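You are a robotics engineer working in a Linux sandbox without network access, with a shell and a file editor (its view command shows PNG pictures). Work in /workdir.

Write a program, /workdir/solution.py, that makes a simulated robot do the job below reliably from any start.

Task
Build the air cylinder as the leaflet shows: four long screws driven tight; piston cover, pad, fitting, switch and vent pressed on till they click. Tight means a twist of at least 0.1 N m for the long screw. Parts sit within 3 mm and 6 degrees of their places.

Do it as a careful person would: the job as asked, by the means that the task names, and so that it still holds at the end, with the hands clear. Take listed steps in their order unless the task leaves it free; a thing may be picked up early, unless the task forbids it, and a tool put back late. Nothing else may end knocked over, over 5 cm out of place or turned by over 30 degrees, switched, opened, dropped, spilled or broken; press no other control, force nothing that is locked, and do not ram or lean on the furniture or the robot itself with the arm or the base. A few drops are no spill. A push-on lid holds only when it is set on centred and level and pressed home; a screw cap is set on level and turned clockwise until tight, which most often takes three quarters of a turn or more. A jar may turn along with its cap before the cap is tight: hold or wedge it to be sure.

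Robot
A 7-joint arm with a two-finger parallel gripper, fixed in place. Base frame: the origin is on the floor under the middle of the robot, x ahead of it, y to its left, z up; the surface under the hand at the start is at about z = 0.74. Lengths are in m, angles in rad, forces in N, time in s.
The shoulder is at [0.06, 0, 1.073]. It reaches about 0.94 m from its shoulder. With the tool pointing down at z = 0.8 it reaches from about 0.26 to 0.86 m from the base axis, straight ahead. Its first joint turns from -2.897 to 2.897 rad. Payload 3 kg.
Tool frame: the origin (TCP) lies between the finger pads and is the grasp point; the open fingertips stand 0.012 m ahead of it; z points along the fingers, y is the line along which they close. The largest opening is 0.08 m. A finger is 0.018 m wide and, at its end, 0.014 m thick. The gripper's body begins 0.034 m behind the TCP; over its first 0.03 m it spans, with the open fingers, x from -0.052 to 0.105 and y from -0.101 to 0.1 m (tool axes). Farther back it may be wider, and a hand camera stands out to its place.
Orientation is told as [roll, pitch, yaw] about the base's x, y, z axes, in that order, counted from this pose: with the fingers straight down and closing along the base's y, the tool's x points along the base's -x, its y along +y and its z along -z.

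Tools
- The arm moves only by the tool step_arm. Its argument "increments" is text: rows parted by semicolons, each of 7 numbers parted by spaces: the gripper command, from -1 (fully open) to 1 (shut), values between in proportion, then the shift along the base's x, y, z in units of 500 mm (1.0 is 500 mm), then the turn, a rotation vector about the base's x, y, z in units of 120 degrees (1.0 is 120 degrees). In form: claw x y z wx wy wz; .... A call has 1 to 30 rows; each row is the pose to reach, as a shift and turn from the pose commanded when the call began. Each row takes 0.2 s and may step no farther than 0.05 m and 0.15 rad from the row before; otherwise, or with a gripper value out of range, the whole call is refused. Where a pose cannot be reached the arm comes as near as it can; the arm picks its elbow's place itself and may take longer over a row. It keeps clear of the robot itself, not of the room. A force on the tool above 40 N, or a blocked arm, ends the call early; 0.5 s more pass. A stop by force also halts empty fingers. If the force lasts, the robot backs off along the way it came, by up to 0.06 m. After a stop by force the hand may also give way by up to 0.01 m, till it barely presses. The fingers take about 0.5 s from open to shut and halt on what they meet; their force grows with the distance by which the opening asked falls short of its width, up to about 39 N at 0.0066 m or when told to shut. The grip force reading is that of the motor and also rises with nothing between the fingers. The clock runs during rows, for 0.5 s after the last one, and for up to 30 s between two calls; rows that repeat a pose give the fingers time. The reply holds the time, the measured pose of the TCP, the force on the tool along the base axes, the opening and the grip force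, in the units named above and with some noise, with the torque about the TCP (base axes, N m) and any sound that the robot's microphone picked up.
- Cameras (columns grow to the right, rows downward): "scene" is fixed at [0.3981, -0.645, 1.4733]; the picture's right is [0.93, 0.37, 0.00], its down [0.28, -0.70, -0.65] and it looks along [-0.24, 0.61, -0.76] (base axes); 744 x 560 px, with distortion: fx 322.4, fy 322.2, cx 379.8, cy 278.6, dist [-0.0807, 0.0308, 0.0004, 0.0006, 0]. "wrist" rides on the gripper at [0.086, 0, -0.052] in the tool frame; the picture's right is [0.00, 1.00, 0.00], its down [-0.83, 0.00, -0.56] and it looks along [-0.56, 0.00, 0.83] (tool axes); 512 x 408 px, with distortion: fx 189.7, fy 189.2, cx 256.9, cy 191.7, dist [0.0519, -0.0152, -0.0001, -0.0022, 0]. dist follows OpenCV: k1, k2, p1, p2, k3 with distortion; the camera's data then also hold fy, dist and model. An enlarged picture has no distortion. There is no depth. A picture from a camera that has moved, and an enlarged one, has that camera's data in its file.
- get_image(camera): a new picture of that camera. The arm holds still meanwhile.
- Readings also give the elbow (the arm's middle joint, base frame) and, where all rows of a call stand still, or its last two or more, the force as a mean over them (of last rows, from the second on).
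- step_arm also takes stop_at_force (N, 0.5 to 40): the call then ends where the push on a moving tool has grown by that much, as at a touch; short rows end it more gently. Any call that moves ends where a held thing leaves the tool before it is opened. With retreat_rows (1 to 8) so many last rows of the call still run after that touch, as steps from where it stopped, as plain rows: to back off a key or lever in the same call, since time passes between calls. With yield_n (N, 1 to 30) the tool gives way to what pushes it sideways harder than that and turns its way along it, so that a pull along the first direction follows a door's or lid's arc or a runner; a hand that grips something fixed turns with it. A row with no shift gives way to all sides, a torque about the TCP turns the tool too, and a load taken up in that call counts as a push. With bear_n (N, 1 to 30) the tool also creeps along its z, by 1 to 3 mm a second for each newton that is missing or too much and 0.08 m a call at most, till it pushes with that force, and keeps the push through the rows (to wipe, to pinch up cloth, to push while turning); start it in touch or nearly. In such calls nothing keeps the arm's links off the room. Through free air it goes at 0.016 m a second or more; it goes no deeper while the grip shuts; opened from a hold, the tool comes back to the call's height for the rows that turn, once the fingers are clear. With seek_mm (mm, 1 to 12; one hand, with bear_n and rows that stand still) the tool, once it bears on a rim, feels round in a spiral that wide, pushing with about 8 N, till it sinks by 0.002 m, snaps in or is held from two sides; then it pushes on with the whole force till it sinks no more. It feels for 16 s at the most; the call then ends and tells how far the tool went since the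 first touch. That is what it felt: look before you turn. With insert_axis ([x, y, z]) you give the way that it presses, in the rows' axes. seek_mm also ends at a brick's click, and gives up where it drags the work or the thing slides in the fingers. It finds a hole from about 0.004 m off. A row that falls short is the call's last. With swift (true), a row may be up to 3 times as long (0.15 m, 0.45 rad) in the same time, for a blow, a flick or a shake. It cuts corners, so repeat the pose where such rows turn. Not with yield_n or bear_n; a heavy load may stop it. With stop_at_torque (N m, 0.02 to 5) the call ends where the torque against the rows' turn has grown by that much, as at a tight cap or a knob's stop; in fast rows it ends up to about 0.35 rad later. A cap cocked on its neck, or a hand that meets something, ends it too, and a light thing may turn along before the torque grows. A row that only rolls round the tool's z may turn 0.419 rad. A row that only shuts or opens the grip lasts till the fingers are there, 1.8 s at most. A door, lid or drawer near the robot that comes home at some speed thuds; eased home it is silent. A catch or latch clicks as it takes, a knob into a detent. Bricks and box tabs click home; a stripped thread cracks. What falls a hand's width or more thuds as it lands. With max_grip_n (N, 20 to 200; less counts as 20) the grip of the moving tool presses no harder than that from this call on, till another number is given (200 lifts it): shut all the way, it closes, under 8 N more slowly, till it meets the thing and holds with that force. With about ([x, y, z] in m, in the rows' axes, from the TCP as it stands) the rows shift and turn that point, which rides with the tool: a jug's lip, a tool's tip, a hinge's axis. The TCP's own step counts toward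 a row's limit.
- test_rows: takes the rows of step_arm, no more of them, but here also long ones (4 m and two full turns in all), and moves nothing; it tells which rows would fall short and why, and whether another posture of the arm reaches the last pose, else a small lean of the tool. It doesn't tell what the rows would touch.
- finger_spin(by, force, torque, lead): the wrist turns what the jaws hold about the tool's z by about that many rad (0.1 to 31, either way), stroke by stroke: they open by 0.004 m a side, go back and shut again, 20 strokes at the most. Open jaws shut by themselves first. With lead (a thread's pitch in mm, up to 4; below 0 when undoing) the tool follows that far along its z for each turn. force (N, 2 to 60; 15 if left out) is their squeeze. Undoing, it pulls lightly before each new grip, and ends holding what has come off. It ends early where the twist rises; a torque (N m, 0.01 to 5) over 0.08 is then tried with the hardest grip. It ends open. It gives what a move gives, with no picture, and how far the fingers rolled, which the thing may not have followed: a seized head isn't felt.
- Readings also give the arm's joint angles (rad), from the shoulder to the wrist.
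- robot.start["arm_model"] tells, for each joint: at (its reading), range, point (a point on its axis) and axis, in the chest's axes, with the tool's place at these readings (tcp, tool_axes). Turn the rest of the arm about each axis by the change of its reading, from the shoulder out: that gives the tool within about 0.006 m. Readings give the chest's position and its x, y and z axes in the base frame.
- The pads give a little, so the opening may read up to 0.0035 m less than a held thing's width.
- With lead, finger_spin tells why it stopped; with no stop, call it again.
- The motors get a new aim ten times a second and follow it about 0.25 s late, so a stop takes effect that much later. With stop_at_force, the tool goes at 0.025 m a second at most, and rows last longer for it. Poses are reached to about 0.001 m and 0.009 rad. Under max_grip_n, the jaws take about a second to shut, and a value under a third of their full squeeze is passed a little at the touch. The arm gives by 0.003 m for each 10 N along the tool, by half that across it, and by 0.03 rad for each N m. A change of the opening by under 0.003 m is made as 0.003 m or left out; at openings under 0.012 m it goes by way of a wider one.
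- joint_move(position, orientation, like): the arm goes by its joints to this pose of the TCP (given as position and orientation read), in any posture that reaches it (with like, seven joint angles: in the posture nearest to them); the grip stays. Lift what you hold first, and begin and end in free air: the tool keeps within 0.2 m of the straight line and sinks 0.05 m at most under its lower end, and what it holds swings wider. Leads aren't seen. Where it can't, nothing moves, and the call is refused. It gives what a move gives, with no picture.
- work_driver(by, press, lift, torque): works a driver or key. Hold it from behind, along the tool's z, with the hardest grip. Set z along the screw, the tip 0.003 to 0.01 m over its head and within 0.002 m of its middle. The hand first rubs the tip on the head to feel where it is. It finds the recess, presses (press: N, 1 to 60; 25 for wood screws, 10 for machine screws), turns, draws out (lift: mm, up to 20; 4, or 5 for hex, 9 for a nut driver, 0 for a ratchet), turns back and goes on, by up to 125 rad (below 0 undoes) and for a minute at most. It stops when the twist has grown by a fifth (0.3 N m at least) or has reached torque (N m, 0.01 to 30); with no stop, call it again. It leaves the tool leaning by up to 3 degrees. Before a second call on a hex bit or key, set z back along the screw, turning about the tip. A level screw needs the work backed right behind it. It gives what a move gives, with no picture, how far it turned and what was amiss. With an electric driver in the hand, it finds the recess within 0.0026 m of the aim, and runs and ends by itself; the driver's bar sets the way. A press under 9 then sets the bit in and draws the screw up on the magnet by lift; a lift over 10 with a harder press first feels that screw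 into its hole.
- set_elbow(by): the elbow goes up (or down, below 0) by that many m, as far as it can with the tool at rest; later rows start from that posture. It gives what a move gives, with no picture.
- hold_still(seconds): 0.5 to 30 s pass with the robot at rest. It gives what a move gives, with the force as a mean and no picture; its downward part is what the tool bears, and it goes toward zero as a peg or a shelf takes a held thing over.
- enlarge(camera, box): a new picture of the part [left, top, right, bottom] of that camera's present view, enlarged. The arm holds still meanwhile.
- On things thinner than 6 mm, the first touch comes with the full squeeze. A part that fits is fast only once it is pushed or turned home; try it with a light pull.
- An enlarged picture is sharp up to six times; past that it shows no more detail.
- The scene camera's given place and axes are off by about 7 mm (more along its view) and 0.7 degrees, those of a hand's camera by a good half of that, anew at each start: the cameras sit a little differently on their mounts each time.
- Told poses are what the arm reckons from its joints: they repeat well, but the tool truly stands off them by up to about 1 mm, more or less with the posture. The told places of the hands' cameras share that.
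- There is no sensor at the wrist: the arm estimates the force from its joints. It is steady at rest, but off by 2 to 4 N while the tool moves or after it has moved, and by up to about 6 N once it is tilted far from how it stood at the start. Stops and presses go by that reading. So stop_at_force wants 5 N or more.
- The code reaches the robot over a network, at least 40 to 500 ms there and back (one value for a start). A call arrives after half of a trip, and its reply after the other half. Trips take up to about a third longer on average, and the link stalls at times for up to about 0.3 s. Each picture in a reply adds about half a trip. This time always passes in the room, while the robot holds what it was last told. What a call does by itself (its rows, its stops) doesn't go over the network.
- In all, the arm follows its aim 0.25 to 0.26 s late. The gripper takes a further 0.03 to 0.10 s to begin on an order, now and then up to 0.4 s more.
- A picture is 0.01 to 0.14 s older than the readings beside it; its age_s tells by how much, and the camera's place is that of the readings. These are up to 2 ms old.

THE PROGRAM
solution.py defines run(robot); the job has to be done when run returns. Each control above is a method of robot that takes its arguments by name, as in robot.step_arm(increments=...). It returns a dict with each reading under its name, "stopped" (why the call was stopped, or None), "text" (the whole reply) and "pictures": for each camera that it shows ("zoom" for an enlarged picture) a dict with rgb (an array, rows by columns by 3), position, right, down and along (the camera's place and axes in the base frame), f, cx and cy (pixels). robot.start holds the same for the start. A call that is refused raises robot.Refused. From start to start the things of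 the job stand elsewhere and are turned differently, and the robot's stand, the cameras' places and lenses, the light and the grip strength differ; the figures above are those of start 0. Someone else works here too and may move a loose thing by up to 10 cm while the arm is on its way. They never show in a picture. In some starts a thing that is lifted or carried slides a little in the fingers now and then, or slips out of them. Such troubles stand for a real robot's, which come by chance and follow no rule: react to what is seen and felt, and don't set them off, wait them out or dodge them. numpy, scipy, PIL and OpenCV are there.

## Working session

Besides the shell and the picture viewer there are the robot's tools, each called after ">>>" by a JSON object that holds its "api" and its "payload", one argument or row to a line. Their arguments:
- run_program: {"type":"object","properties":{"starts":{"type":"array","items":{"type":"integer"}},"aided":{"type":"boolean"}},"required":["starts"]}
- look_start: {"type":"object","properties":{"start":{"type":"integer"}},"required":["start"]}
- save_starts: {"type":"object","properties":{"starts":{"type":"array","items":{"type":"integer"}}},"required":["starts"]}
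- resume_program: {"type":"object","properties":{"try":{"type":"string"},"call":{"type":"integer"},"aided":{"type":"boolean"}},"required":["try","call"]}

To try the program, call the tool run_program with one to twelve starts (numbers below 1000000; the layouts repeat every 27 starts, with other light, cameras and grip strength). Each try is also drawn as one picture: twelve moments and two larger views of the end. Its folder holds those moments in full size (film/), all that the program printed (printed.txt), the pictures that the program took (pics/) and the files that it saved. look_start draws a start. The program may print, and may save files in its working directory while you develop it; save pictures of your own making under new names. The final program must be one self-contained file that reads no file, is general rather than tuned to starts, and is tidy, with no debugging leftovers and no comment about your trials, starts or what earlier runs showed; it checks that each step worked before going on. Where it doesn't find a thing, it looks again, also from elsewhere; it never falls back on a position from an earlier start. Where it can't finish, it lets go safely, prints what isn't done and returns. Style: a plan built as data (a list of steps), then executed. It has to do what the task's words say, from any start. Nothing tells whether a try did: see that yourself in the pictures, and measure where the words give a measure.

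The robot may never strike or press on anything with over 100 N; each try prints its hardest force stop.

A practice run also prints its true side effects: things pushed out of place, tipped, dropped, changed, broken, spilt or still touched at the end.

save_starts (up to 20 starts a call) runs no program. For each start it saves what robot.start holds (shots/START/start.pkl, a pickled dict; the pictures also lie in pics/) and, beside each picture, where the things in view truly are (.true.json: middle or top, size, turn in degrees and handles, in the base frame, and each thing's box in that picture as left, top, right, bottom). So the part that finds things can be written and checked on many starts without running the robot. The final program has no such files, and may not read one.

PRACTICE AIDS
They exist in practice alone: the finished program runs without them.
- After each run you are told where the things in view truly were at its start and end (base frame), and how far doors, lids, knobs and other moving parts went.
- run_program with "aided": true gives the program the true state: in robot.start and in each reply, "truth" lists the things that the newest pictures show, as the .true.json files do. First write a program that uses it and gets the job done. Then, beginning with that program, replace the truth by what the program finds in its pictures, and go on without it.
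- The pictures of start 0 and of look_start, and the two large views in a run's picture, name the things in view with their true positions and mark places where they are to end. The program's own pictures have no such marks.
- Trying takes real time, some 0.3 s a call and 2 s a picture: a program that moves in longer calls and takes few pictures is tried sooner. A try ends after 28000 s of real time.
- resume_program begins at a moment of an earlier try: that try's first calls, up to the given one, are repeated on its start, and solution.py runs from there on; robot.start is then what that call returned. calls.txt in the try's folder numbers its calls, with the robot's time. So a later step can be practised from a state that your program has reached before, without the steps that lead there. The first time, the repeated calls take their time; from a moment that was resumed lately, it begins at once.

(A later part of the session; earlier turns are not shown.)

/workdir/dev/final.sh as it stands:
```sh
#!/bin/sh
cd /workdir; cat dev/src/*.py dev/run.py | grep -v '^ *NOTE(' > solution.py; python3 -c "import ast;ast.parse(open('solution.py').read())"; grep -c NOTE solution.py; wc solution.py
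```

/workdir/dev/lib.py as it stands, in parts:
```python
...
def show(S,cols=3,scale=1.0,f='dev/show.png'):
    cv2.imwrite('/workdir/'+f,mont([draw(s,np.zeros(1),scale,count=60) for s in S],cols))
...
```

View /workdir/runs/052_start279/film.png

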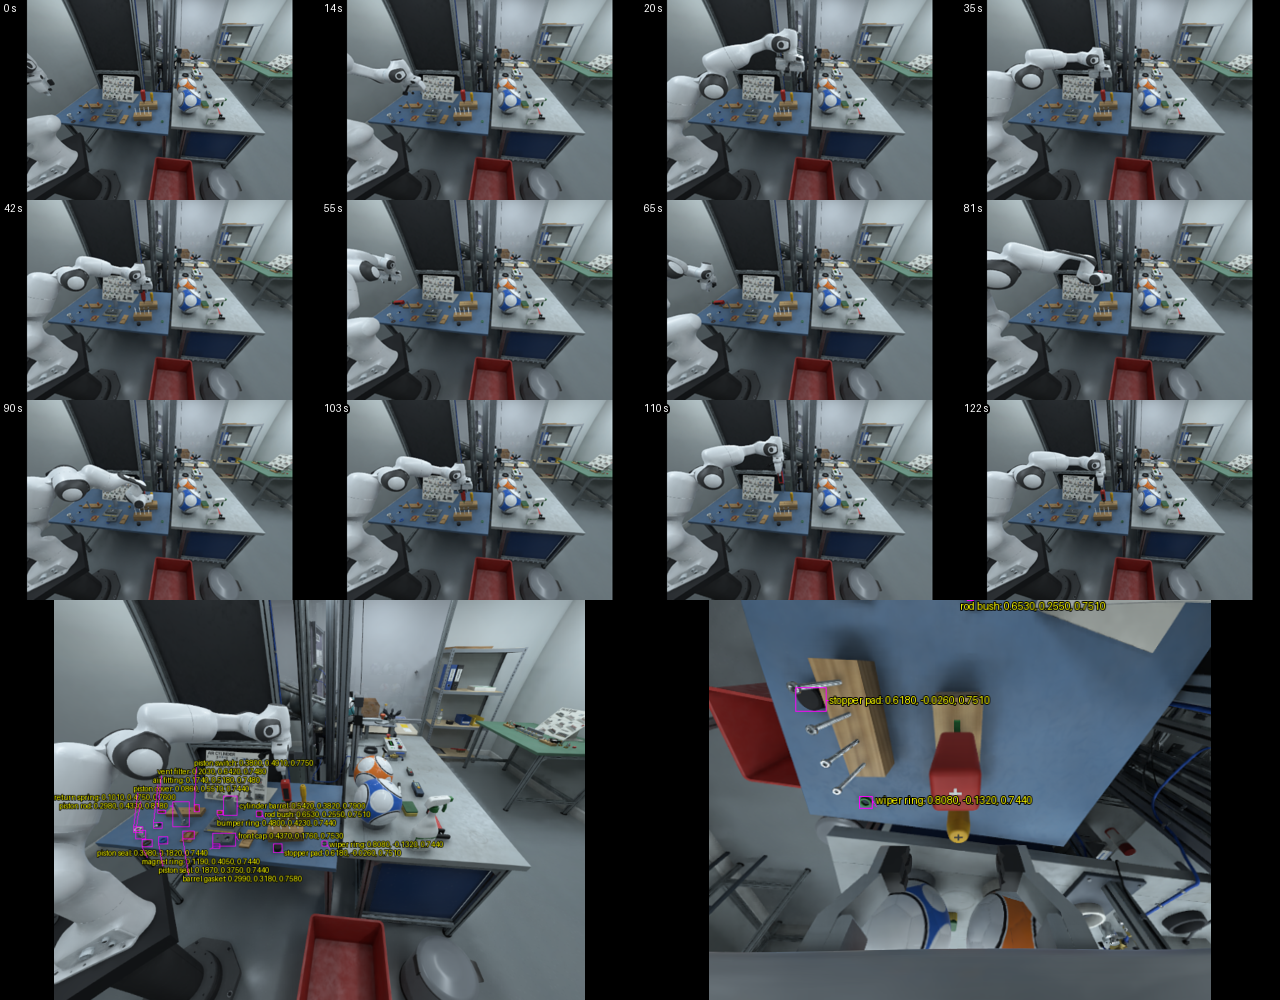

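```bash
cd /workdir; ls runs/052_start279/pics | grep zoom.png | tr '\n' ' '; sed -n 176,186p dev/src/30_models.py; python3 - <<'E'
from PIL import Image
import glob
fs=sorted(glob.glob('runs/052_start279/pics/*_zoom.png'))
pick=[fs[i] for i in (0,1,4,5,8,9,10,13)]
W=Image.new('RGB',(1600,800))
for k,f in enumerate(pick):
    im=Image.open(f).convert('RGB'); im.thumbnail((400,400)); W.paste(im,(k%4*400,k//4*400))
W.save('dev/show.png')
E
```

```text
027_zoom.png 030_zoom.png 032_zoom.png 046_zoom.png 048_zoom.png 051_zoom.png 053_zoom.png 062_zoom.png 064_zoom.png 070_zoom.png 074_zoom.png 076_zoom.png 085_zoom.png 087_zoom.png 093_zoom.png            holes=[(0, 0, 0, 5)], blanks=[(0, 0, 23.5, 5)])
VENT = Kind("vent", Shape(
    Lathe("brass", [(2.95, 0), (3.95, 1), (3.95, 11)]),
    Nut("brass", 17, 11, 17),
    Lathe("ochre", [(8.5, 17), (7.5, 42), (5.5, 44)]),
), [lying((8.5, 17), (7.5, 42))], 0, [Grip((0, 0, 31), 16), Grip((0, 0, 37), 15.5), Grip((0, 0, 15), 18.3)],
    lean=3 * DEG, phases=5)

LOOSE = [FITTING, ROD, SEAL, MAGNET, SEAL, COVER, SPRING, BUMPER, BARREL, CAP, BUSH, WIPER, PAD, VENT]
FURNITURE = {       # with what belongs to each piece, in its frame
    LEAFLET: [(LEAFLET, pose([0, 0.301, 0], turn(EX * -120 * DEG)))],
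```

View /workdir/dev/show.png

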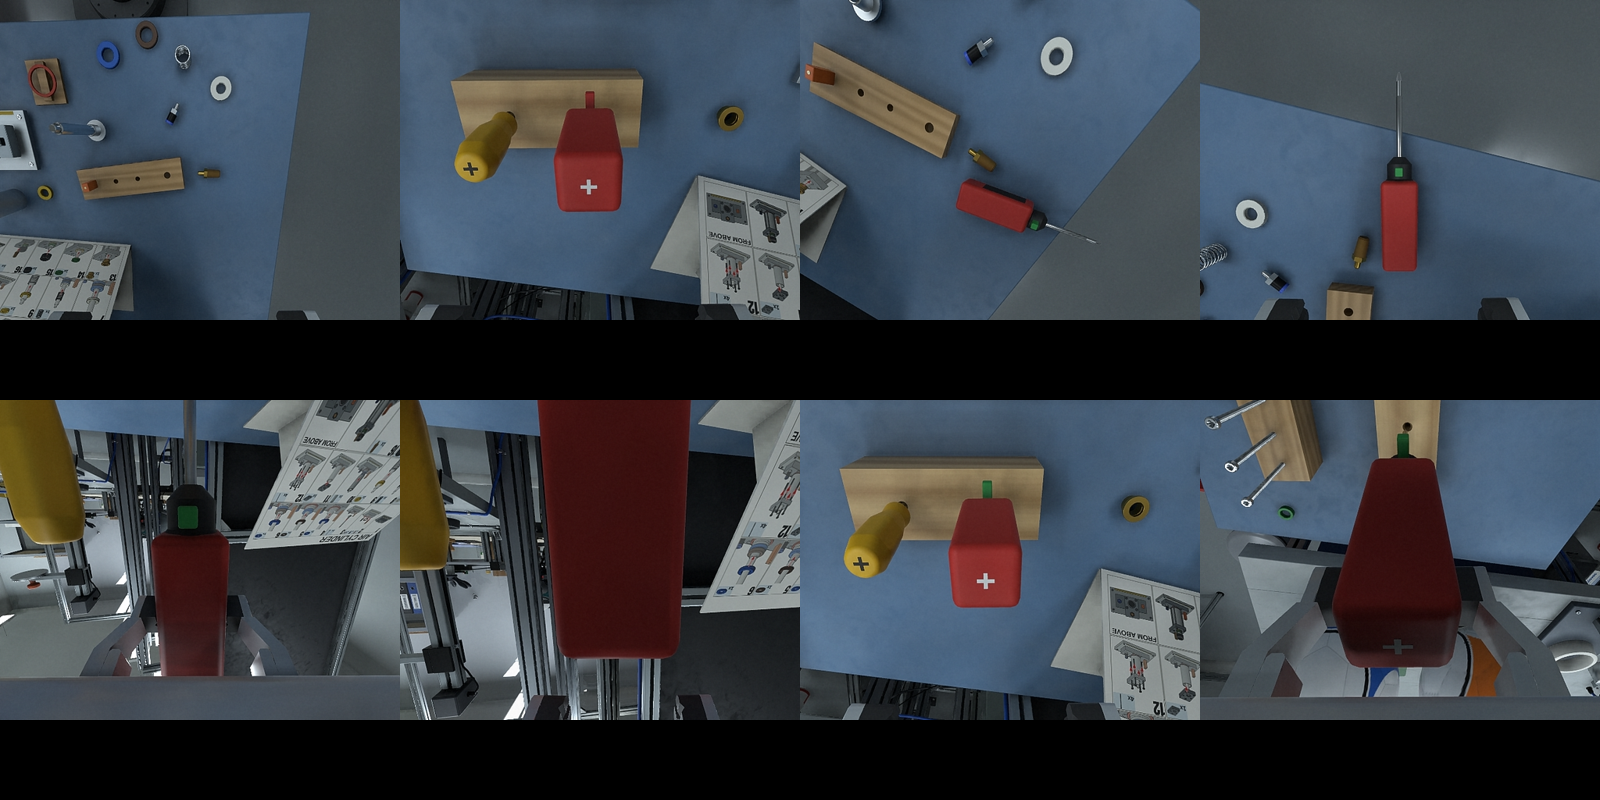

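```bash
cd /workdir; dev/final.sh; awk 'length>120' solution.py | wc -l; diff dev/final_049.py solution.py; cp solution.py dev/final_053.py; rm -rf dev/src_bak9; cp -r dev/src dev/src_bak9; head -30 solution.py; tail -16 solution.py
```

```text
0
  2637  16281 132633 solution.py
0
1389c1389
<         """The lowest clear way to above a posture, direct or else nearer to the shoulder:
---
>         """The lowest clear way to above a posture, direct or else by raised stops nearer to the shoulder:
1391c1391
<         for detour in (False, True):
---
>         for shares in ([], [0, 1], [1 / 3, 2 / 3], np.linspace(0, 1, 6)):
1395c1395
<                 stops = [start, *[self.lifted(stop, height, 0.6) for stop in (start, end) if detour], end]
---
>                 stops = [start, *[self.lifted(start + share * (end - start), height, 0.6) for share in shares], end]
"""Builds the air cylinder of the leaflet.

The wrist camera is calibrated on the fixture and the bench is surveyed. Every
part is then measured where it lies, gripped clear of its neighbours, measured
again in the fingers, set in its place and checked there.
"""
from contextlib import suppress
from copy import copy
from dataclasses import dataclass, field, replace
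from functools import cached_property, lru_cache
from heapq import heapify, heappop, heappush
from itertools import cycle, product
from operator import attrgetter, itemgetter

import cv2
import numpy as np
from scipy.optimize import least_squares
from scipy.spatial import cKDTree
from scipy.spatial.transform import Rotation

MM = 0.001
DEG = np.pi / 180
EX, EY, UP = np.eye(3)
BENCH_Z = 0.74
SKIN_STEP = 4 * MM
TOOL_DOWN = np.diag([-1.0, 1.0, -1.0])
WIDE_OPEN = 0.08
NO_PAINT = ""                   # for a body whose colour tells nothing


            self.arm.fingers(WIDE_OPEN)
            self.pilot.load = None
        self.arm.move(self.pilot.raised(self.arm.tool, 0.28), speed=0.1)


def run(robot):
    job, steps = Job(robot), list(PLAN)
    try:
        while steps:
            job.do(steps[0])
            steps.pop(0)
    except DeadEnd as trouble:
        print(f"Stopped: {trouble}. Not done: {'; '.join(map(str, steps))}.")
    job.finish()
    if not steps:
        print("The air cylinder is built.")
```

>>> {"api": "run_program", "payload": {
  "starts": [310,311,312,315,316,318,319,321,322,326,328,331]
}}

```text
start 310: the program ran to its end; ended at 846 s after 497 calls; force stops 0; side effects: none; picture: runs/053_start310/film.png
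truly, at the start (base frame, m): piston rod middle [0.293, 0.468, 0.818], turned 32.0 degrees; piston seal middle [0.537, 0.091, 0.744], turned 116.0 degrees; magnet ring middle [0.207, 0.54, 0.744], turned 31.0 degrees; piston seal middle [0.385, 0.362, 0.744], turned 58.0 degrees; return spring middle [0.219, 0.468, 0.76], turned -128.0 degrees; bumper ring middle [0.254, 0.377, 0.744], turned 121.0 degrees; barrel gasket middle [0.395, 0.245, 0.758], turned -55.0 degrees; cylinder barrel middle [0.67, 0.311, 0.79], turned -172.0 degrees; front cap middle [0.477, 0.171, 0.752], turned -130.0 degrees; rod bush middle [0.774, 0.151, 0.751], turned -40.0 degrees; wiper ring middle [0.84, -0.138, 0.744], turned 92.0 degrees; piston cover middle [0.364, 0.65, 0.744], turned -148.0 degrees; stopper pad middle [0.867, -0.214, 0.751], turned 110.0 degrees; air fitting middle [0.32, 0.594, 0.748], turned -167.0 degrees; vent filter middle [0.344, 0.448, 0.748], turned -139.0 degrees; piston switch middle [0.49, 0.425, 0.775], turned -58.0 degrees
truly, at the end (base frame, m): cylinder barrel middle [0.577, 0.251, 0.828], turned 160.0 degrees; front cap middle [0.587, 0.262, 0.884], turned -45.0 degrees; rod bush middle [0.576, 0.251, 0.89], turned 107.0 degrees; wiper ring middle [0.576, 0.251, 0.905], turned 46.0 degrees; stopper pad middle [0.576, 0.251, 0.93], turned 156.0 degrees; air fitting middle [0.613, 0.214, 0.781], turned -96.0 degrees; vent filter middle [0.609, 0.283, 0.906], turned 105.0 degrees; piston switch middle [0.541, 0.286, 0.787], turned 135.0 degrees; long screw middle [0.547, 0.251, 0.833], turned -93.0 degrees; long screw middle [0.576, 0.281, 0.833], turned -30.0 degrees; long screw middle [0.576, 0.221, 0.833], turned -39.0 degrees; long screw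 middle [0.606, 0.251, 0.833], turned -101.0 degrees; leaflet middle [0.75, 0.461, 0.873], turned -48.0 degrees; electric cross screwdriver middle [0.835, 0.055, 0.899], turned -42.0 degrees; cap rest middle [0.64, 0.081, 0.746], turned -45.0 degrees; gasket rest middle [0.395, 0.245, 0.748], turned -55.0 degrees
The air cylinder is built.

start 311: the program ran to its end; ended at 929 s after 591 calls; force stops 0; side effects: none; picture: runs/053_start311/film.png
truly, at the start (base frame, m): piston rod middle [0.203, 0.438, 0.826], turned 27.0 degrees; piston seal middle [0.463, 0.239, 0.744], turned 120.0 degrees; magnet ring middle [0.4, 0.206, 0.744], turned -163.0 degrees; piston seal middle [0.524, 0.49, 0.744], turned -46.0 degrees; return spring middle [0.469, 0.567, 0.76], turned -111.0 degrees; bumper ring middle [0.407, 0.403, 0.744], turned 55.0 degrees; barrel gasket middle [0.306, 0.362, 0.758], turned -45.0 degrees; cylinder barrel middle [0.568, 0.433, 0.79], turned 25.0 degrees; front cap middle [0.6, 0.232, 0.756], turned -104.0 degrees; rod bush middle [0.807, -0.041, 0.751], turned 119.0 degrees; wiper ring middle [0.664, 0.346, 0.744], turned -120.0 degrees; piston cover middle [0.215, 0.437, 0.744], turned -128.0 degrees; stopper pad middle [0.794, -0.111, 0.751], turned -160.0 degrees; air fitting middle [0.385, 0.32, 0.748], turned 32.0 degrees; vent filter middle [0.358, 0.239, 0.748], turned -95.0 degrees; piston switch middle [0.356, 0.496, 0.775], turned -34.0 degrees
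truly, at the end (base frame, m): barrel gasket middle [0.505, 0.321, 0.776], turned -69.0 degrees; cylinder barrel middle [0.505, 0.322, 0.828], turned 16.0 degrees; front cap middle [0.516, 0.332, 0.884], turned -45.0 degrees; rod bush middle [0.506, 0.322, 0.89], turned 145.0 degrees; wiper ring middle [0.506, 0.322, 0.905], turned -131.0 degrees; stopper pad middle [0.506, 0.322, 0.93], turned -119.0 degrees; air fitting middle [0.542, 0.285, 0.781], turned -119.0 degrees; vent filter middle [0.538, 0.354, 0.906], turned 91.0 degrees; piston switch middle [0.47, 0.357, 0.787], turned -45.0 degrees; long screw middle [0.535, 0.322, 0.833], turned -105.0 degrees; long screw middle [0.506, 0.292, 0.833], turned -32.0 degrees; long screw middle [0.506, 0.351, 0.833], turned -50.0 degrees; long screw middle [0.476, 0.322, 0.833], turned -97.0 degrees; leaflet middle [0.68, 0.57, 0.873], turned -51.0 degrees; electric cross screwdriver middle [0.784, 0.175, 0.899], turned -36.0 degrees; cap rest middle [0.569, 0.151, 0.746], turned -45.0 degrees
While trying to put the spring in its place: the spring has gone astray.
The air cylinder is built.

start 312: the program ran to its end; ended at 844 s after 488 calls; force stops 0; side effects: none; picture: runs/053_start312/film.png
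truly, at the start (base frame, m): piston rod middle [0.632, 0.377, 0.818], turned 98.0 degrees; piston seal middle [0.366, 0.365, 0.744], turned 53.0 degrees; magnet ring middle [0.426, 0.193, 0.744], turned -87.0 degrees; piston seal middle [0.324, 0.3, 0.744], turned -124.0 degrees; return spring middle [0.465, 0.545, 0.76], turned 47.0 degrees; bumper ring middle [0.275, 0.446, 0.744], turned 176.0 degrees; barrel gasket middle [0.462, 0.286, 0.758], turned -57.0 degrees; cylinder barrel middle [0.722, 0.281, 0.79], turned 104.0 degrees; front cap middle [0.489, 0.145, 0.752], turned 36.0 degrees; rod bush middle [0.742, -0.002, 0.751], turned -130.0 degrees; wiper ring middle [0.62, 0.084, 0.744], turned -104.0 degrees; piston cover middle [0.54, 0.504, 0.744], turned 106.0 degrees; stopper pad middle [0.737, -0.11, 0.751], turned -102.0 degrees; air fitting middle [0.337, 0.424, 0.748], turned 54.0 degrees; vent filter middle [0.567, 0.38, 0.748], turned -96.0 degrees; piston switch middle [0.506, 0.399, 0.775], turned -45.0 degrees
truly, at the end (base frame, m): piston rod middle [0.611, 0.216, 0.852], turned 81.0 degrees; cylinder barrel middle [0.612, 0.215, 0.828], turned 96.0 degrees; front cap middle [0.622, 0.226, 0.884], turned -45.0 degrees; rod bush middle [0.611, 0.216, 0.89], turned -69.0 degrees; wiper ring middle [0.611, 0.216, 0.905], turned -127.0 degrees; stopper pad middle [0.611, 0.216, 0.93], turned -92.0 degrees; air fitting middle [0.648, 0.179, 0.781], turned -106.0 degrees; vent filter middle [0.644, 0.248, 0.906], turned 91.0 degrees; piston switch middle [0.576, 0.251, 0.787], turned -46.0 degrees; long screw middle [0.582, 0.216, 0.833], turned -77.0 degrees; long screw middle [0.612, 0.245, 0.833], turned -3.0 degrees; long screw middle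 [0.612, 0.186, 0.833], turned -11.0 degrees; long screw middle [0.641, 0.216, 0.833], turned -64.0 degrees; leaflet middle [0.771, 0.49, 0.873], turned -42.0 degrees; gasket rest middle [0.462, 0.286, 0.748], turned -57.0 degrees; electric cross screwdriver middle [0.951, 0.158, 0.899], turned -75.0 degrees
The air cylinder is built.

start 315: the program ran to its end; ended at 1064 s after 570 calls; force stops 0; side effects: none; picture: runs/053_start315/film.png
truly, at the start (base frame, m): piston rod middle [0.207, 0.455, 0.818], turned -21.0 degrees; piston seal middle [0.16, 0.562, 0.744], turned -164.0 degrees; magnet ring middle [0.398, 0.317, 0.744], turned 109.0 degrees; piston seal middle [0.193, 0.494, 0.744], turned 57.0 degrees; return spring middle [0.132, 0.62, 0.76], turned -54.0 degrees; bumper ring middle [0.23, 0.698, 0.744], turned -168.0 degrees; barrel gasket middle [0.349, 0.385, 0.758], turned -42.0 degrees; cylinder barrel middle [0.446, 0.269, 0.79], turned 136.0 degrees; front cap middle [0.637, 0.379, 0.755], turned -167.0 degrees; rod bush middle [0.629, 0.097, 0.751], turned 180.0 degrees; wiper ring middle [0.744, -0.004, 0.744], turned 145.0 degrees; piston cover middle [0.284, 0.427, 0.744], turned -141.0 degrees; stopper pad middle [0.886, 0.13, 0.751], turned 72.0 degrees; air fitting middle [0.405, 0.654, 0.748], turned 112.0 degrees; vent filter middle [0.257, 0.526, 0.748], turned 83.0 degrees; piston switch middle [0.379, 0.497, 0.775], turned -44.0 degrees
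truly, at the end (base frame, m): barrel gasket middle [0.541, 0.357, 0.776], turned -80.0 degrees; cylinder barrel middle [0.541, 0.357, 0.828], turned 135.0 degrees; front cap middle [0.552, 0.368, 0.884], turned -45.0 degrees; rod bush middle [0.541, 0.357, 0.89], turned -137.0 degrees; wiper ring middle [0.541, 0.357, 0.905], turned 169.0 degrees; stopper pad middle [0.541, 0.357, 0.93], turned 51.0 degrees; air fitting middle [0.578, 0.32, 0.781], turned -88.0 degrees; vent filter middle [0.574, 0.389, 0.906], turned 105.0 degrees; piston switch middle [0.506, 0.392, 0.787], turned -45.0 degrees; long screw middle [0.541, 0.387, 0.833], turned -37.0 degrees; long screw middle [0.541, 0.327, 0.833], turned -27.0 degrees; long screw middle [0.571, 0.357, 0.833], turned -93.0 degrees; long screw middle [0.511, 0.357, 0.833], turned -92.0 degrees; leaflet middle [0.756, 0.582, 0.873], turned -41.0 degrees; electric cross screwdriver middle [0.868, 0.265, 0.899], turned -38.0 degrees; cap rest middle [0.605, 0.187, 0.746], turned -45.0 degrees
While trying to put the spring in its place: things about the spring are not where they were.
The air cylinder is built.

start 316: the program ran to its end; ended at 937 s after 532 calls; force stops 0; side effects: none; picture: runs/053_start316/film.png
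truly, at the start (base frame, m): piston rod middle [0.388, 0.412, 0.818], turned 35.0 degrees; piston seal middle [0.283, 0.512, 0.744], turned -11.0 degrees; magnet ring middle [0.563, 0.186, 0.744], turned -42.0 degrees; piston seal middle [0.729, 0.287, 0.744], turned 152.0 degrees; return spring middle [0.365, 0.486, 0.76], turned -65.0 degrees; bumper ring middle [0.325, 0.392, 0.744], turned 71.0 degrees; barrel gasket middle [0.436, 0.362, 0.758], turned -44.0 degrees; cylinder barrel middle [0.793, 0.183, 0.79], turned -149.0 degrees; front cap middle [0.532, 0.236, 0.755], turned 12.0 degrees; rod bush middle [0.657, -0.008, 0.751], turned -128.0 degrees; wiper ring middle [0.568, 0.115, 0.744], turned 142.0 degrees; piston cover middle [0.23, 0.569, 0.744], turned 28.0 degrees; stopper pad middle [0.866, -0.147, 0.751], turned 7.0 degrees; air fitting middle [0.724, 0.436, 0.748], turned 34.0 degrees; vent filter middle [0.658, 0.425, 0.748], turned -101.0 degrees; piston switch middle [0.54, 0.527, 0.775], turned -31.0 degrees
truly, at the end (base frame, m): piston rod middle [0.612, 0.286, 0.852], turned 14.0 degrees; cylinder barrel middle [0.612, 0.286, 0.828], turned -133.0 degrees; front cap middle [0.623, 0.297, 0.884], turned -45.0 degrees; rod bush middle [0.612, 0.286, 0.89], turned -67.0 degrees; wiper ring middle [0.612, 0.286, 0.905], turned 159.0 degrees; stopper pad middle [0.612, 0.286, 0.93], turned -73.0 degrees; air fitting middle [0.648, 0.25, 0.781], turned -121.0 degrees; vent filter middle [0.644, 0.318, 0.906], turned 107.0 degrees; piston switch middle [0.576, 0.322, 0.787], turned -44.0 degrees; long screw middle [0.582, 0.286, 0.833], turned -94.0 degrees; long screw middle [0.612, 0.316, 0.833], turned -6.0 degrees; long screw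 middle [0.612, 0.257, 0.833], turned -35.0 degrees; long screw middle [0.641, 0.286, 0.833], turned -63.0 degrees; leaflet middle [0.804, 0.526, 0.873], turned -36.0 degrees; electric cross screwdriver middle [0.912, 0.15, 0.899], turned -53.0 degrees; cap rest middle [0.675, 0.117, 0.746], turned -45.0 degrees
The air cylinder is built.

start 318: the program ran to its end; ended at 1578 s after 689 calls; force stops 0; side effects: ram head on the floor; picture: runs/053_start318/film.png
truly, at the start (base frame, m): piston rod middle [0.187, 0.349, 0.818], turned 84.0 degrees; piston seal middle [0.233, 0.523, 0.744], turned -163.0 degrees; magnet ring middle [0.281, 0.304, 0.744], turned -120.0 degrees; piston seal middle [0.668, 0.24, 0.744], turned 143.0 degrees; return spring middle [0.454, 0.261, 0.76], turned 67.0 degrees; bumper ring middle [0.546, 0.558, 0.744], turned 2.0 degrees; barrel gasket middle [0.389, 0.191, 0.758], turned -62.0 degrees; cylinder barrel middle [0.523, 0.298, 0.79], turned 93.0 degrees; front cap middle [0.535, 0.103, 0.755], turned 3.0 degrees; rod bush middle [0.728, 0.171, 0.751], turned -96.0 degrees; wiper ring middle [0.762, -0.208, 0.744], turned -88.0 degrees; piston cover middle [0.234, 0.415, 0.744], turned 110.0 degrees; stopper pad middle [0.672, -0.118, 0.751], turned -135.0 degrees; air fitting middle [0.447, 0.456, 0.748], turned -53.0 degrees; vent filter middle [0.329, 0.281, 0.748], turned 104.0 degrees; piston switch middle [0.432, 0.383, 0.775], turned -32.0 degrees
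truly, at the end (base frame, m): piston rod middle [0.576, 0.18, 0.852], turned 29.0 degrees; barrel gasket middle [0.576, 0.18, 0.776], turned -107.0 degrees; cylinder barrel middle [0.577, 0.18, 0.828], turned 65.0 degrees; rod bush middle [0.728, 0.171, 0.751], turned -96.0 degrees; wiper ring middle [0.762, -0.208, 0.744], turned -88.0 degrees; stopper pad middle [0.672, -0.118, 0.751], turned -135.0 degrees; air fitting middle [0.613, 0.143, 0.781], turned -45.0 degrees; vent filter middle [0.329, 0.281, 0.748], turned 104.0 degrees; piston switch middle [0.541, 0.216, 0.787], turned -44.0 degrees; long screw middle [0.72, -0.04, 0.815], turned -53.0 degrees; long screw middle [0.744, -0.072, 0.815], turned -53.0 degrees; long screw middle [0.767, -0.104, 0.815], turned -53.0 degrees; long screw middle [0.791, -0.136, 0.815], turned -53.0 degrees; electric cross screwdriver middle [0.835, 0.003, 0.899], turned -32.0 degrees; way bar (green end pushed in: it drives in; red: o middle [0.832, -0.001, 0.848], slid to 0.005 (shut -0.005, open 0.005); cross screwdriver middle [0.907, -0.04, 0.841], turned -32.0 degrees
truly, parts that move: way bar (green end pushed in: it drives in; red: o slides from -5 (shut) to 5 (open) mm: 5 at the start, 5 to 5 on the way, 5 at the end
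While trying to put the fitting in its place: the fitting has gone astray.
While trying to put the seal in its place: the fingers did not close on the seal as they should.
While trying to put the seal in its place: the front cap has gone astray.
While trying to put the front cap in its place: the hand cannot get at the front cap.
While trying to put the front cap in its place: things about the front cap are not where they were.
While trying to put the front cap in its place: the hand cannot get at the front cap.
While trying to put the front cap in its place: the hand cannot get at the front cap.
While trying to put the front cap in its place: the hand cannot get at the front cap.
Stopped: the front cap is not to be seen. Not done: put the front cap in its place; put the long screw in its place; put the long screw in its place; put the long screw in its place; put the long screw in its place; drive a long screw tight; drive a long screw tight; drive a long screw tight; drive a long screw tight; put the electric driver back in its rack; put the bush in its place; put the wiper in its place; put the pad in its place; press the pad on till it clicks; put the vent in its place; press the vent on till it clicks.

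start 319: the program ran to its end; ended at 1075 s after 549 calls; force stops 0; side effects: none; picture: runs/053_start319/film.png
truly, at the start (base frame, m): piston rod middle [0.472, 0.421, 0.753], turned 52.0 degrees; piston seal middle [0.522, 0.072, 0.744], turned -66.0 degrees; magnet ring middle [0.638, 0.408, 0.744], turned 121.0 degrees; piston seal middle [0.144, 0.534, 0.744], turned 127.0 degrees; return spring middle [0.242, 0.518, 0.76], turned -37.0 degrees; bumper ring middle [0.515, 0.164, 0.744], turned 20.0 degrees; barrel gasket middle [0.445, 0.218, 0.758], turned -32.0 degrees; cylinder barrel middle [0.701, 0.33, 0.79], turned 115.0 degrees; front cap middle [0.585, 0.118, 0.753], turned 123.0 degrees; rod bush middle [0.725, 0.171, 0.751], turned -159.0 degrees; wiper ring middle [0.647, -0.03, 0.744], turned 56.0 degrees; piston cover middle [0.396, 0.643, 0.744], turned -66.0 degrees; stopper pad middle [0.932, -0.115, 0.751], turned -152.0 degrees; air fitting middle [0.164, 0.561, 0.748], turned 93.0 degrees; vent filter middle [0.618, 0.371, 0.748], turned -127.0 degrees; piston switch middle [0.419, 0.379, 0.775], turned -57.0 degrees
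truly, at the end (base frame, m): barrel gasket middle [0.576, 0.251, 0.776], turned -33.0 degrees; cylinder barrel middle [0.577, 0.251, 0.828], turned 117.0 degrees; front cap middle [0.587, 0.262, 0.884], turned -45.0 degrees; rod bush middle [0.576, 0.251, 0.89], turned -70.0 degrees; wiper ring middle [0.576, 0.251, 0.905], turned 87.0 degrees; stopper pad middle [0.576, 0.251, 0.93], turned -145.0 degrees; air fitting middle [0.613, 0.214, 0.781], turned -90.0 degrees; vent filter middle [0.609, 0.283, 0.906], turned 104.0 degrees; piston switch middle [0.541, 0.286, 0.787], turned 135.0 degrees; long screw middle [0.547, 0.251, 0.833], turned -104.0 degrees; long screw middle [0.576, 0.281, 0.833], turned -51.0 degrees; long screw middle [0.576, 0.221, 0.833], turned -31.0 degrees; long screw middle [0.606, 0.251, 0.833], turned -67.0 degrees; electric cross screwdriver middle [0.871, 0.163, 0.899], turned -66.0 degrees; gasket rest middle [0.445, 0.218, 0.748], turned -32.0 degrees; way bar (green end pushed in: it drives in; red: o middle [0.866, 0.16, 0.849], slid to 0.005 (shut -0.005, open 0.005)
truly, parts that move: way bar (green end pushed in: it drives in; red: o slides from -5 (shut) to 5 (open) mm: 5 at the start, 5 to 5 on the way, 5 at the end
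While trying to move aside the parts that would be hard to get at: things about the vent are not where they were.
The air cylinder is built.

start 321: the program ran to its end; ended at 829 s after 544 calls; force stops 1, the hardest at 40 N; side effects: none; picture: runs/053_start321/film.png
truly, at the start (base frame, m): piston rod middle [0.112, 0.529, 0.818], turned 97.0 degrees; piston seal middle [0.139, 0.602, 0.744], turned 85.0 degrees; magnet ring middle [-0.002, 0.667, 0.744], turned -158.0 degrees; piston seal middle [0.534, 0.492, 0.744], turned 134.0 degrees; return spring middle [0.294, 0.814, 0.76], turned 16.0 degrees; bumper ring middle [0.381, 0.573, 0.744], turned -60.0 degrees; barrel gasket middle [0.244, 0.429, 0.758], turned -44.0 degrees; cylinder barrel middle [0.519, 0.122, 0.79], turned 15.0 degrees; front cap middle [0.59, 0.356, 0.752], turned -35.0 degrees; rod bush middle [0.39, 0.271, 0.751], turned -16.0 degrees; wiper ring middle [0.736, 0.097, 0.744], turned -73.0 degrees; piston cover middle [0.222, 0.558, 0.744], turned -11.0 degrees; stopper pad middle [0.742, 0.02, 0.751], turned 39.0 degrees; vent filter middle [0.312, 0.325, 0.748], turned 157.0 degrees; piston switch middle [0.281, 0.621, 0.775], turned -43.0 degrees; long screw middle [0.568, 0.218, 0.815], turned -50.0 degrees
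truly, at the end (base frame, m): piston rod middle [0.4, 0.428, 0.852], turned 57.0 degrees; cylinder barrel middle [0.4, 0.428, 0.828], turned 45.0 degrees; front cap middle [0.411, 0.439, 0.884], turned -45.0 degrees; rod bush middle [0.4, 0.428, 0.89], turned -87.0 degrees; wiper ring middle [0.4, 0.428, 0.905], turned -27.0 degrees; stopper pad middle [0.4, 0.428, 0.93], turned 83.0 degrees; air fitting middle [0.436, 0.391, 0.781], turned 14.0 degrees; vent filter middle [0.432, 0.46, 0.906], turned 16.0 degrees; piston switch middle [0.364, 0.463, 0.787], turned -45.0 degrees; long screw middle [0.429, 0.428, 0.833], turned -112.0 degrees; long screw middle [0.4, 0.398, 0.833], turned -46.0 degrees; long screw middle [0.4, 0.457, 0.833], turned -23.0 degrees; long screw middle [0.37, 0.428, 0.833], turned -90.0 degrees; leaflet middle [0.553, 0.706, 0.873], turned -39.0 degrees; gasket rest middle [0.244, 0.429, 0.748], turned -44.0 degrees; cap rest middle [0.463, 0.258, 0.746], turned -45.0 degrees
The air cylinder is built.

start 322: the program ran to its end; ended at 1107 s after 560 calls; force stops 0; side effects: none; picture: runs/053_start322/film.png
truly, at the start (base frame, m): piston rod middle [0.399, 0.532, 0.818], turned 46.0 degrees; piston seal middle [0.151, 0.704, 0.744], turned 82.0 degrees; magnet ring middle [0.064, 0.621, 0.744], turned 152.0 degrees; piston seal middle [0.42, 0.762, 0.744], turned 36.0 degrees; return spring middle [0.178, 0.575, 0.76], turned 50.0 degrees; bumper ring middle [0.136, 0.628, 0.744], turned 140.0 degrees; barrel gasket middle [0.277, 0.455, 0.758], turned -19.0 degrees; cylinder barrel middle [0.342, 0.375, 0.79], turned 2.0 degrees; front cap middle [0.436, 0.343, 0.755], turned -56.0 degrees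; rod bush middle [0.699, 0.038, 0.751], turned 15.0 degrees; wiper ring middle [0.576, 0.215, 0.744], turned 141.0 degrees; piston cover middle [0.199, 0.497, 0.744], turned 52.0 degrees; stopper pad middle [0.611, 0.342, 0.751], turned 135.0 degrees; air fitting middle [0.227, 0.636, 0.748], turned -39.0 degrees; vent filter middle [0.115, 0.55, 0.748], turned 16.0 degrees; piston switch middle [0.337, 0.648, 0.775], turned -45.0 degrees
truly, at the end (base frame, m): piston rod middle [0.47, 0.428, 0.852], turned 34.0 degrees; cylinder barrel middle [0.47, 0.428, 0.828], turned -9.0 degrees; front cap middle [0.481, 0.438, 0.884], turned -45.0 degrees; rod bush middle [0.47, 0.428, 0.89], turned 16.0 degrees; wiper ring middle [0.47, 0.428, 0.905], turned -133.0 degrees; stopper pad middle [0.47, 0.428, 0.93], turned -152.0 degrees; air fitting middle [0.507, 0.391, 0.781], turned -105.0 degrees; vent filter middle [0.503, 0.46, 0.906], turned 3.0 degrees; piston switch middle [0.435, 0.463, 0.787], turned -45.0 degrees; long screw middle [0.441, 0.428, 0.833], turned -85.0 degrees; long screw middle [0.47, 0.398, 0.833], turned -45.0 degrees; long screw middle [0.5, 0.428, 0.833], turned -94.0 degrees; long screw middle [0.47, 0.457, 0.833], turned 29.0 degrees; leaflet middle [0.69, 0.605, 0.873], turned -44.0 degrees; electric cross screwdriver middle [0.765, 0.279, 0.899], turned -63.0 degrees; cap rest middle [0.534, 0.258, 0.746], turned -45.0 degrees
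While trying to find the fixture, the parts and the driver: the fixture is not to be seen.
While trying to put the fitting in its place: things about the fitting are not where they were.
The air cylinder is built.

start 326: the program ran to its end; ended at 890 s after 558 calls; force stops 0; side effects: none; picture: runs/053_start326/film.png
truly, at the start (base frame, m): piston rod middle [0.214, 0.53, 0.753], turned 119.0 degrees; piston seal middle [0.417, 0.365, 0.744], turned -125.0 degrees; magnet ring middle [0.198, 0.614, 0.744], turned 63.0 degrees; piston seal middle [0.521, 0.525, 0.744], turned 136.0 degrees; return spring middle [0.323, 0.717, 0.76], turned -81.0 degrees; bumper ring middle [0.263, 0.442, 0.744], turned 12.0 degrees; barrel gasket middle [0.355, 0.414, 0.758], turned -47.0 degrees; cylinder barrel middle [0.482, 0.244, 0.79], turned 93.0 degrees; front cap middle [0.607, 0.084, 0.752], turned 136.0 degrees; rod bush middle [0.615, 0.44, 0.751], turned -30.0 degrees; wiper ring middle [0.811, -0.045, 0.744], turned 118.0 degrees; piston cover middle [0.139, 0.511, 0.744], turned -136.0 degrees; stopper pad middle [0.715, 0.307, 0.751], turned 137.0 degrees; air fitting middle [0.305, 0.524, 0.748], turned -39.0 degrees; piston switch middle [0.42, 0.526, 0.775], turned -42.0 degrees; long screw middle [0.691, 0.144, 0.815], turned -46.0 degrees
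truly, at the end (base frame, m): barrel gasket middle [0.541, 0.357, 0.776], turned -71.0 degrees; cylinder barrel middle [0.541, 0.357, 0.828], turned 93.0 degrees; front cap middle [0.552, 0.368, 0.884], turned -45.0 degrees; rod bush middle [0.541, 0.357, 0.89], turned 113.0 degrees; wiper ring middle [0.541, 0.357, 0.905], turned -138.0 degrees; stopper pad middle [0.541, 0.357, 0.93], turned -158.0 degrees; air fitting middle [0.578, 0.32, 0.781], turned 12.0 degrees; vent filter middle [0.574, 0.389, 0.906], turned 162.0 degrees; piston switch middle [0.506, 0.392, 0.787], turned -45.0 degrees; long screw middle [0.511, 0.357, 0.833], turned -81.0 degrees; long screw middle [0.541, 0.327, 0.833], turned -56.0 degrees; long screw middle [0.571, 0.357, 0.833], turned -103.0 degrees; long screw middle [0.541, 0.387, 0.833], turned -141.0 degrees; electric cross screwdriver middle [0.793, 0.198, 0.899], turned -46.0 degrees; way bar (green end pushed in: it drives in; red: o middle [0.789, 0.193, 0.849], slid to 0.005 (shut -0.005, open 0.005); leaflet middle [0.683, 0.648, 0.873], turned -55.0 degrees
truly, parts that move: way bar (green end pushed in: it drives in; red: o slides from -5 (shut) to 5 (open) mm: 5 at the start, 5 to 5 on the way, 5 at the end
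While trying to put the seal in its place: the seal has gone astray.
The air cylinder is built.

start 328: the program ran to its end; ended at 825 s after 551 calls; force stops 0; side effects: none; picture: runs/053_start328/film.png
truly, at the start (base frame, m): piston rod middle [0.427, 0.562, 0.818], turned 165.0 degrees; piston seal middle [0.6, 0.322, 0.744], turned 70.0 degrees; magnet ring middle [0.231, 0.431, 0.744], turned -41.0 degrees; piston seal middle [0.327, 0.818, 0.744], turned 50.0 degrees; return spring middle [0.067, 0.602, 0.76], turned -47.0 degrees; bumper ring middle [0.35, 0.72, 0.744], turned 15.0 degrees; barrel gasket middle [0.338, 0.429, 0.758], turned -22.0 degrees; cylinder barrel middle [0.642, 0.386, 0.79], turned 56.0 degrees; front cap middle [0.485, 0.201, 0.753], turned 88.0 degrees; rod bush middle [0.672, -0.024, 0.751], turned 115.0 degrees; piston cover middle [0.362, 0.628, 0.744], turned 48.0 degrees; stopper pad middle [0.577, 0.051, 0.751], turned -125.0 degrees; air fitting middle [0.521, 0.455, 0.748], turned 3.0 degrees; vent filter middle [0.188, 0.537, 0.748], turned 11.0 degrees; piston switch middle [0.301, 0.524, 0.775], turned -53.0 degrees; long screw middle [0.629, 0.141, 0.815], turned -45.0 degrees
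truly, at the end (base frame, m): barrel gasket middle [0.47, 0.357, 0.776], turned -34.0 degrees; cylinder barrel middle [0.471, 0.357, 0.828], turned 66.0 degrees; front cap middle [0.481, 0.368, 0.884], turned -46.0 degrees; rod bush middle [0.47, 0.357, 0.89], turned 122.0 degrees; wiper ring middle [0.47, 0.357, 0.905], turned 69.0 degrees; stopper pad middle [0.47, 0.357, 0.93], turned -116.0 degrees; air fitting middle [0.507, 0.32, 0.781], turned -118.0 degrees; vent filter middle [0.503, 0.389, 0.906], turned 104.0 degrees; piston switch middle [0.435, 0.392, 0.787], turned -45.0 degrees; long screw middle [0.47, 0.327, 0.833], turned -95.0 degrees; long screw middle [0.5, 0.357, 0.833], turned -122.0 degrees; long screw middle [0.47, 0.387, 0.833], turned 24.0 degrees; long screw middle [0.441, 0.357, 0.833], turned -70.0 degrees; electric cross screwdriver middle [0.662, 0.237, 0.899], turned -47.0 degrees; way bar (green end pushed in: it drives in; red: o middle [0.658, 0.234, 0.848], slid to 0.005 (shut -0.005, open 0.005); electric cross screwdriver shaft middle [0.661, 0.238, 0.795], turned to -9085.2 degrees (shut 0.0, open 360.0)
truly, parts that move: way bar (green end pushed in: it drives in; red: o slides from -5 (shut) to 5 (open) mm: 5 at the start, 5 to 5 on the way, 5 at the end; electric cross screwdriver shaft turns from 0 (shut) to 360 (open) degrees: -9085.2 at the start, -9085.2 to -9085.2 on the way, -9085.2 at the end
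While trying to put the spring in its place: things about the spring are not where they were.
The air cylinder is built.

start 331: the program ran to its end; ended at 1540 s after 1001 calls; force stops 0; side effects: none; picture: runs/053_start331/film.png
truly, at the start (base frame, m): piston rod middle [0.577, 0.189, 0.818], turned 105.0 degrees; piston seal middle [0.599, -0.022, 0.744], turned -167.0 degrees; magnet ring middle [0.52, -0.217, 0.744], turned 9.0 degrees; piston seal middle [0.863, 0.259, 0.744], turned -128.0 degrees; return spring middle [0.788, 0.17, 0.76], turned 109.0 degrees; bumper ring middle [0.572, 0.088, 0.744], turned 107.0 degrees; barrel gasket middle [0.516, -0.005, 0.758], turned -75.0 degrees; cylinder barrel middle [0.596, -0.637, 0.79], turned -92.0 degrees; front cap middle [0.641, -0.312, 0.756], turned 156.0 degrees; rod bush middle [0.484, -0.637, 0.751], turned -90.0 degrees; wiper ring middle [0.773, -0.294, 0.744], turned 6.0 degrees; piston cover middle [0.521, 0.259, 0.744], turned -77.0 degrees; stopper pad middle [0.507, -0.469, 0.751], turned 46.0 degrees; air fitting middle [0.539, -0.095, 0.748], turned 127.0 degrees; vent filter middle [0.643, -0.031, 0.748], turned -5.0 degrees; piston switch middle [0.699, -0.006, 0.775], turned -92.0 degrees
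truly, at the end (base frame, m): piston rod middle [0.635, -0.18, 0.852], turned 69.0 degrees; barrel gasket middle [0.635, -0.18, 0.776], turned -89.0 degrees; cylinder barrel middle [0.635, -0.18, 0.828], turned -27.0 degrees; front cap middle [0.65, -0.18, 0.884], turned -90.0 degrees; rod bush middle [0.484, -0.637, 0.751], turned -90.0 degrees; wiper ring middle [0.773, -0.294, 0.744], turned 6.0 degrees; stopper pad middle [0.507, -0.469, 0.751], turned 46.0 degrees; air fitting middle [0.635, -0.232, 0.781], turned -135.0 degrees; vent filter middle [0.643, -0.031, 0.748], turned -5.0 degrees; piston switch middle [0.635, -0.13, 0.787], turned 90.0 degrees; long screw middle [0.614, -0.159, 0.839], turned -53.0 degrees; long screw middle [0.614, -0.201, 0.839], turned -19.0 degrees; long screw middle [0.673, -0.646, 0.744], turned 83.0 degrees; electric cross screwdriver middle [0.801, -0.479, 0.899], turned -89.0 degrees; cross screwdriver middle [0.803, -0.564, 0.841], turned -89.0 degrees; way bar (green end pushed in: it drives in; red: o middle [0.796, -0.48, 0.848], slid to 0.005 (shut -0.005, open 0.005)
truly, parts that move: way bar (green end pushed in: it drives in; red: o slides from -5 (shut) to 5 (open) mm: 5 at the start, 5 to 5 on the way, 5 at the end
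While trying to put the seal in its place: the seal has gone astray.
While trying to put the seal in its place: the spring has gone astray.
While trying to put the long screw in its place: the long screw does not go in.
While trying to put the long screw in its place: the hand cannot get at the long screw.
While trying to put the long screw in its place: the hand cannot get at the long screw.
While trying to put the long screw in its place: the hand cannot get at the long screw.
While trying to put the long screw in its place: the hand cannot get at the long screw.
While trying to put the long screw in its place: the hand cannot get at the long screw.
While trying to put the long screw in its place: the hand cannot get at the long screw.
While trying to put the long screw in its place: the hand cannot get at the long screw.
While trying to put the long screw in its place: the hand cannot get at the long screw.
While trying to put the long screw in its place: the hand cannot get at the long screw.
While trying to put the long screw in its place: the hand cannot get at the long screw.
While trying to put the long screw in its place: the hand cannot get at the long screw.
While trying to put the long screw in its place: the hand cannot get at the long screw.
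While trying to put the long screw in its place: the hand cannot get at the long screw.
Stopped: could not put the long screw in its place. Not done: put the long screw in its place; drive a long screw tight; drive a long screw tight; drive a long screw tight; drive a long screw tight; put the electric driver back in its rack; put the bush in its place; put the wiper in its place; put the pad in its place; press the pad on till it clicks; put the vent in its place; press the vent on till it clicks.
```

```bash
cd /workdir; cat > dev/sheet.py <<'E'
import sys,glob,os
from PIL import Image,ImageDraw
run,a,b,step=sys.argv[1],int(sys.argv[2]),int(sys.argv[3]),int(sys.argv[4])
fs=[f for f in sorted(glob.glob(f'/workdir/runs/{run}/pics/*_zoom.png'),key=lambda f:int(os.path.basename(f).split('_')[0])) if a<=int(os.path.basename(f).split('_')[0])<=b][::step][:24]
W=Image.new('RGB',(1920,256*((len(fs)+5)//6)))
for k,f in enumerate(fs):
    im=Image.open(f).convert('RGB'); im.thumbnail((320,256)); ImageDraw.Draw(im).text((3,3),os.path.basename(f),fill='yellow'); W.paste(im,(k%6*320,k//6*256))
W.save(sys.argv[5])
E
for r in 318 331; do awk '{printf "%s%s ", substr($4,1,1), ($1%10==0? "["$1"]":"")}' runs/053_start$r/calls.txt | tr -d ' ' | fold -w 200; echo; ls runs/053_start$r/pics | grep -c zoom.png; ls runs/053_start$r/pics | grep zoom.png | sort -n | tail -1; done; python3 dev/sheet.py 053_start322 0 40 1 dev/a.png
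```

```text
jejejejeje[10]jejejejeje[20]jejejejeje[30]jesessssjs[40]sssesjeses[50]sssjsesess[60]ssesjesess[70]sssjejejes[80]essssjsese[90]ssssesjsss[100]sssssjeses[110]sssjsesess[120]sssesjssss[130]sssjesesss[140
]sjsesessss[150]ejesesssss[160]sjejejeses[170]sssjesesss[180]eejesessss[190]sjjejejeje[200]jejejeejss[210]sssjesesss[220]sjesesssse[230]jesessssje[240]sessssejes[250]essssjeses[260]sssejsssss[270]ssje
sessss[280]jesesssses[290]jsesesssss[300]jsesesssse[310]jesessssje[320]sesssejeje[330]jejejejeje[340]jejejejeje[350]jejejejejj[360]ejejejejej[370]ejjejejeje[380]jejejejeje[390]jejejejeje[400]jejejejej
e[410]jejejejeje[420]jejejejeje[430]jejejejeje[440]jejejejeje[450]jjejejejej[460]ejejejejej[470]ejejejejej[480]ejejejejej[490]ejjejejeje[500]jejejejeje[510]jejejejeje[520]jejejejejj[530]ejejejejej[540
]ejejejejej[550]ejejejejej[560]ejejejejej[570]ejejejejje[580]jejejejeje[590]jejejejeje[600]jejejejeje[610]jjejejejej[620]ejejjejeje[630]jejejejeje[640]jejejejeje[650]jejejejeje[660]jejejejeje[670]jeje
jejeje[680]jejejejes
269
743_zoom.png
jejejejeje[10]jejejejeje[20]jesessssjs[30]esessssesj[40]esesssssjs[50]esessssses[60]jssssssssj[70]esessssjse[80]sesssssesj[90]sssssssjes[100]essssjsese[110]ssssejeses[120]sssjesesss[130]sejesessss[140
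]jesessssej[150]esessssjje[160]jejesessss[170]sjejejeses[180]sssjsssses[190]jesessssss[200]ssesjesess[210]sssssssesj[220]esessssjes[230]essssejese[240]ssssjesess[250]ssesjsssss[260]ssjesessss[270]jese
ssssej[280]esessssjes[290]essssejese[300]ssssjesess[310]ssejesesss[320]sjesesssse[330]jesesssssj[340]sesessseje[350]sessssjses[360]essssejese[370]ssssjseses[380]sssejesess[390]ssjjsesess[400]sssesesss
s[410]sesessssse[420]sesssssese[430]sssssesess[440]sssesessss[450]sesessssss[460]jsssssejej[470]ejejejejej[480]ejejejejej[490]ejejejejej[500]ejejejejej[510]ejejejejej[520]ejejejejej[530]ejejejejej[540
]ejejejejej[550]ejejejjeje[560]jejejejeje[570]jejejejeje[580]jejejjejej[590]ejejejejej[600]ejejejejej[610]ejejejejje[620]jejejejeje[630]jejejejeje[640]jejejejjej[650]ejejejejej[660]ejejejejej[670]ejej
ejjeje[680]jejejejeje[690]jejejejeje[700]jejejejeje[710]jejejejeje[720]jejejejeje[730]jejejejeje[740]jejejejeje[750]jejejejeje[760]jejejejeje[770]jejejejeje[780]jejejejeje[790]jejejejeje[800]jjejejeje
j[810]ejejejejej[820]ejejejejej[830]ejejjejeje[840]jejejejeje[850]jejejejeje[860]jejejejjej[870]ejejejejej[880]ejejejejej[890]ejejejejej[900]ejejejejej[910]ejejejejej[920]ejejejejej[930]ejjejejeje[940
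]jejejejeje[950]jejejejeje[960]jjejejejej[970]ejejejejej[980]ejejejejej[990]ejejejejej[1000]e
383
1062_zoom.png
```

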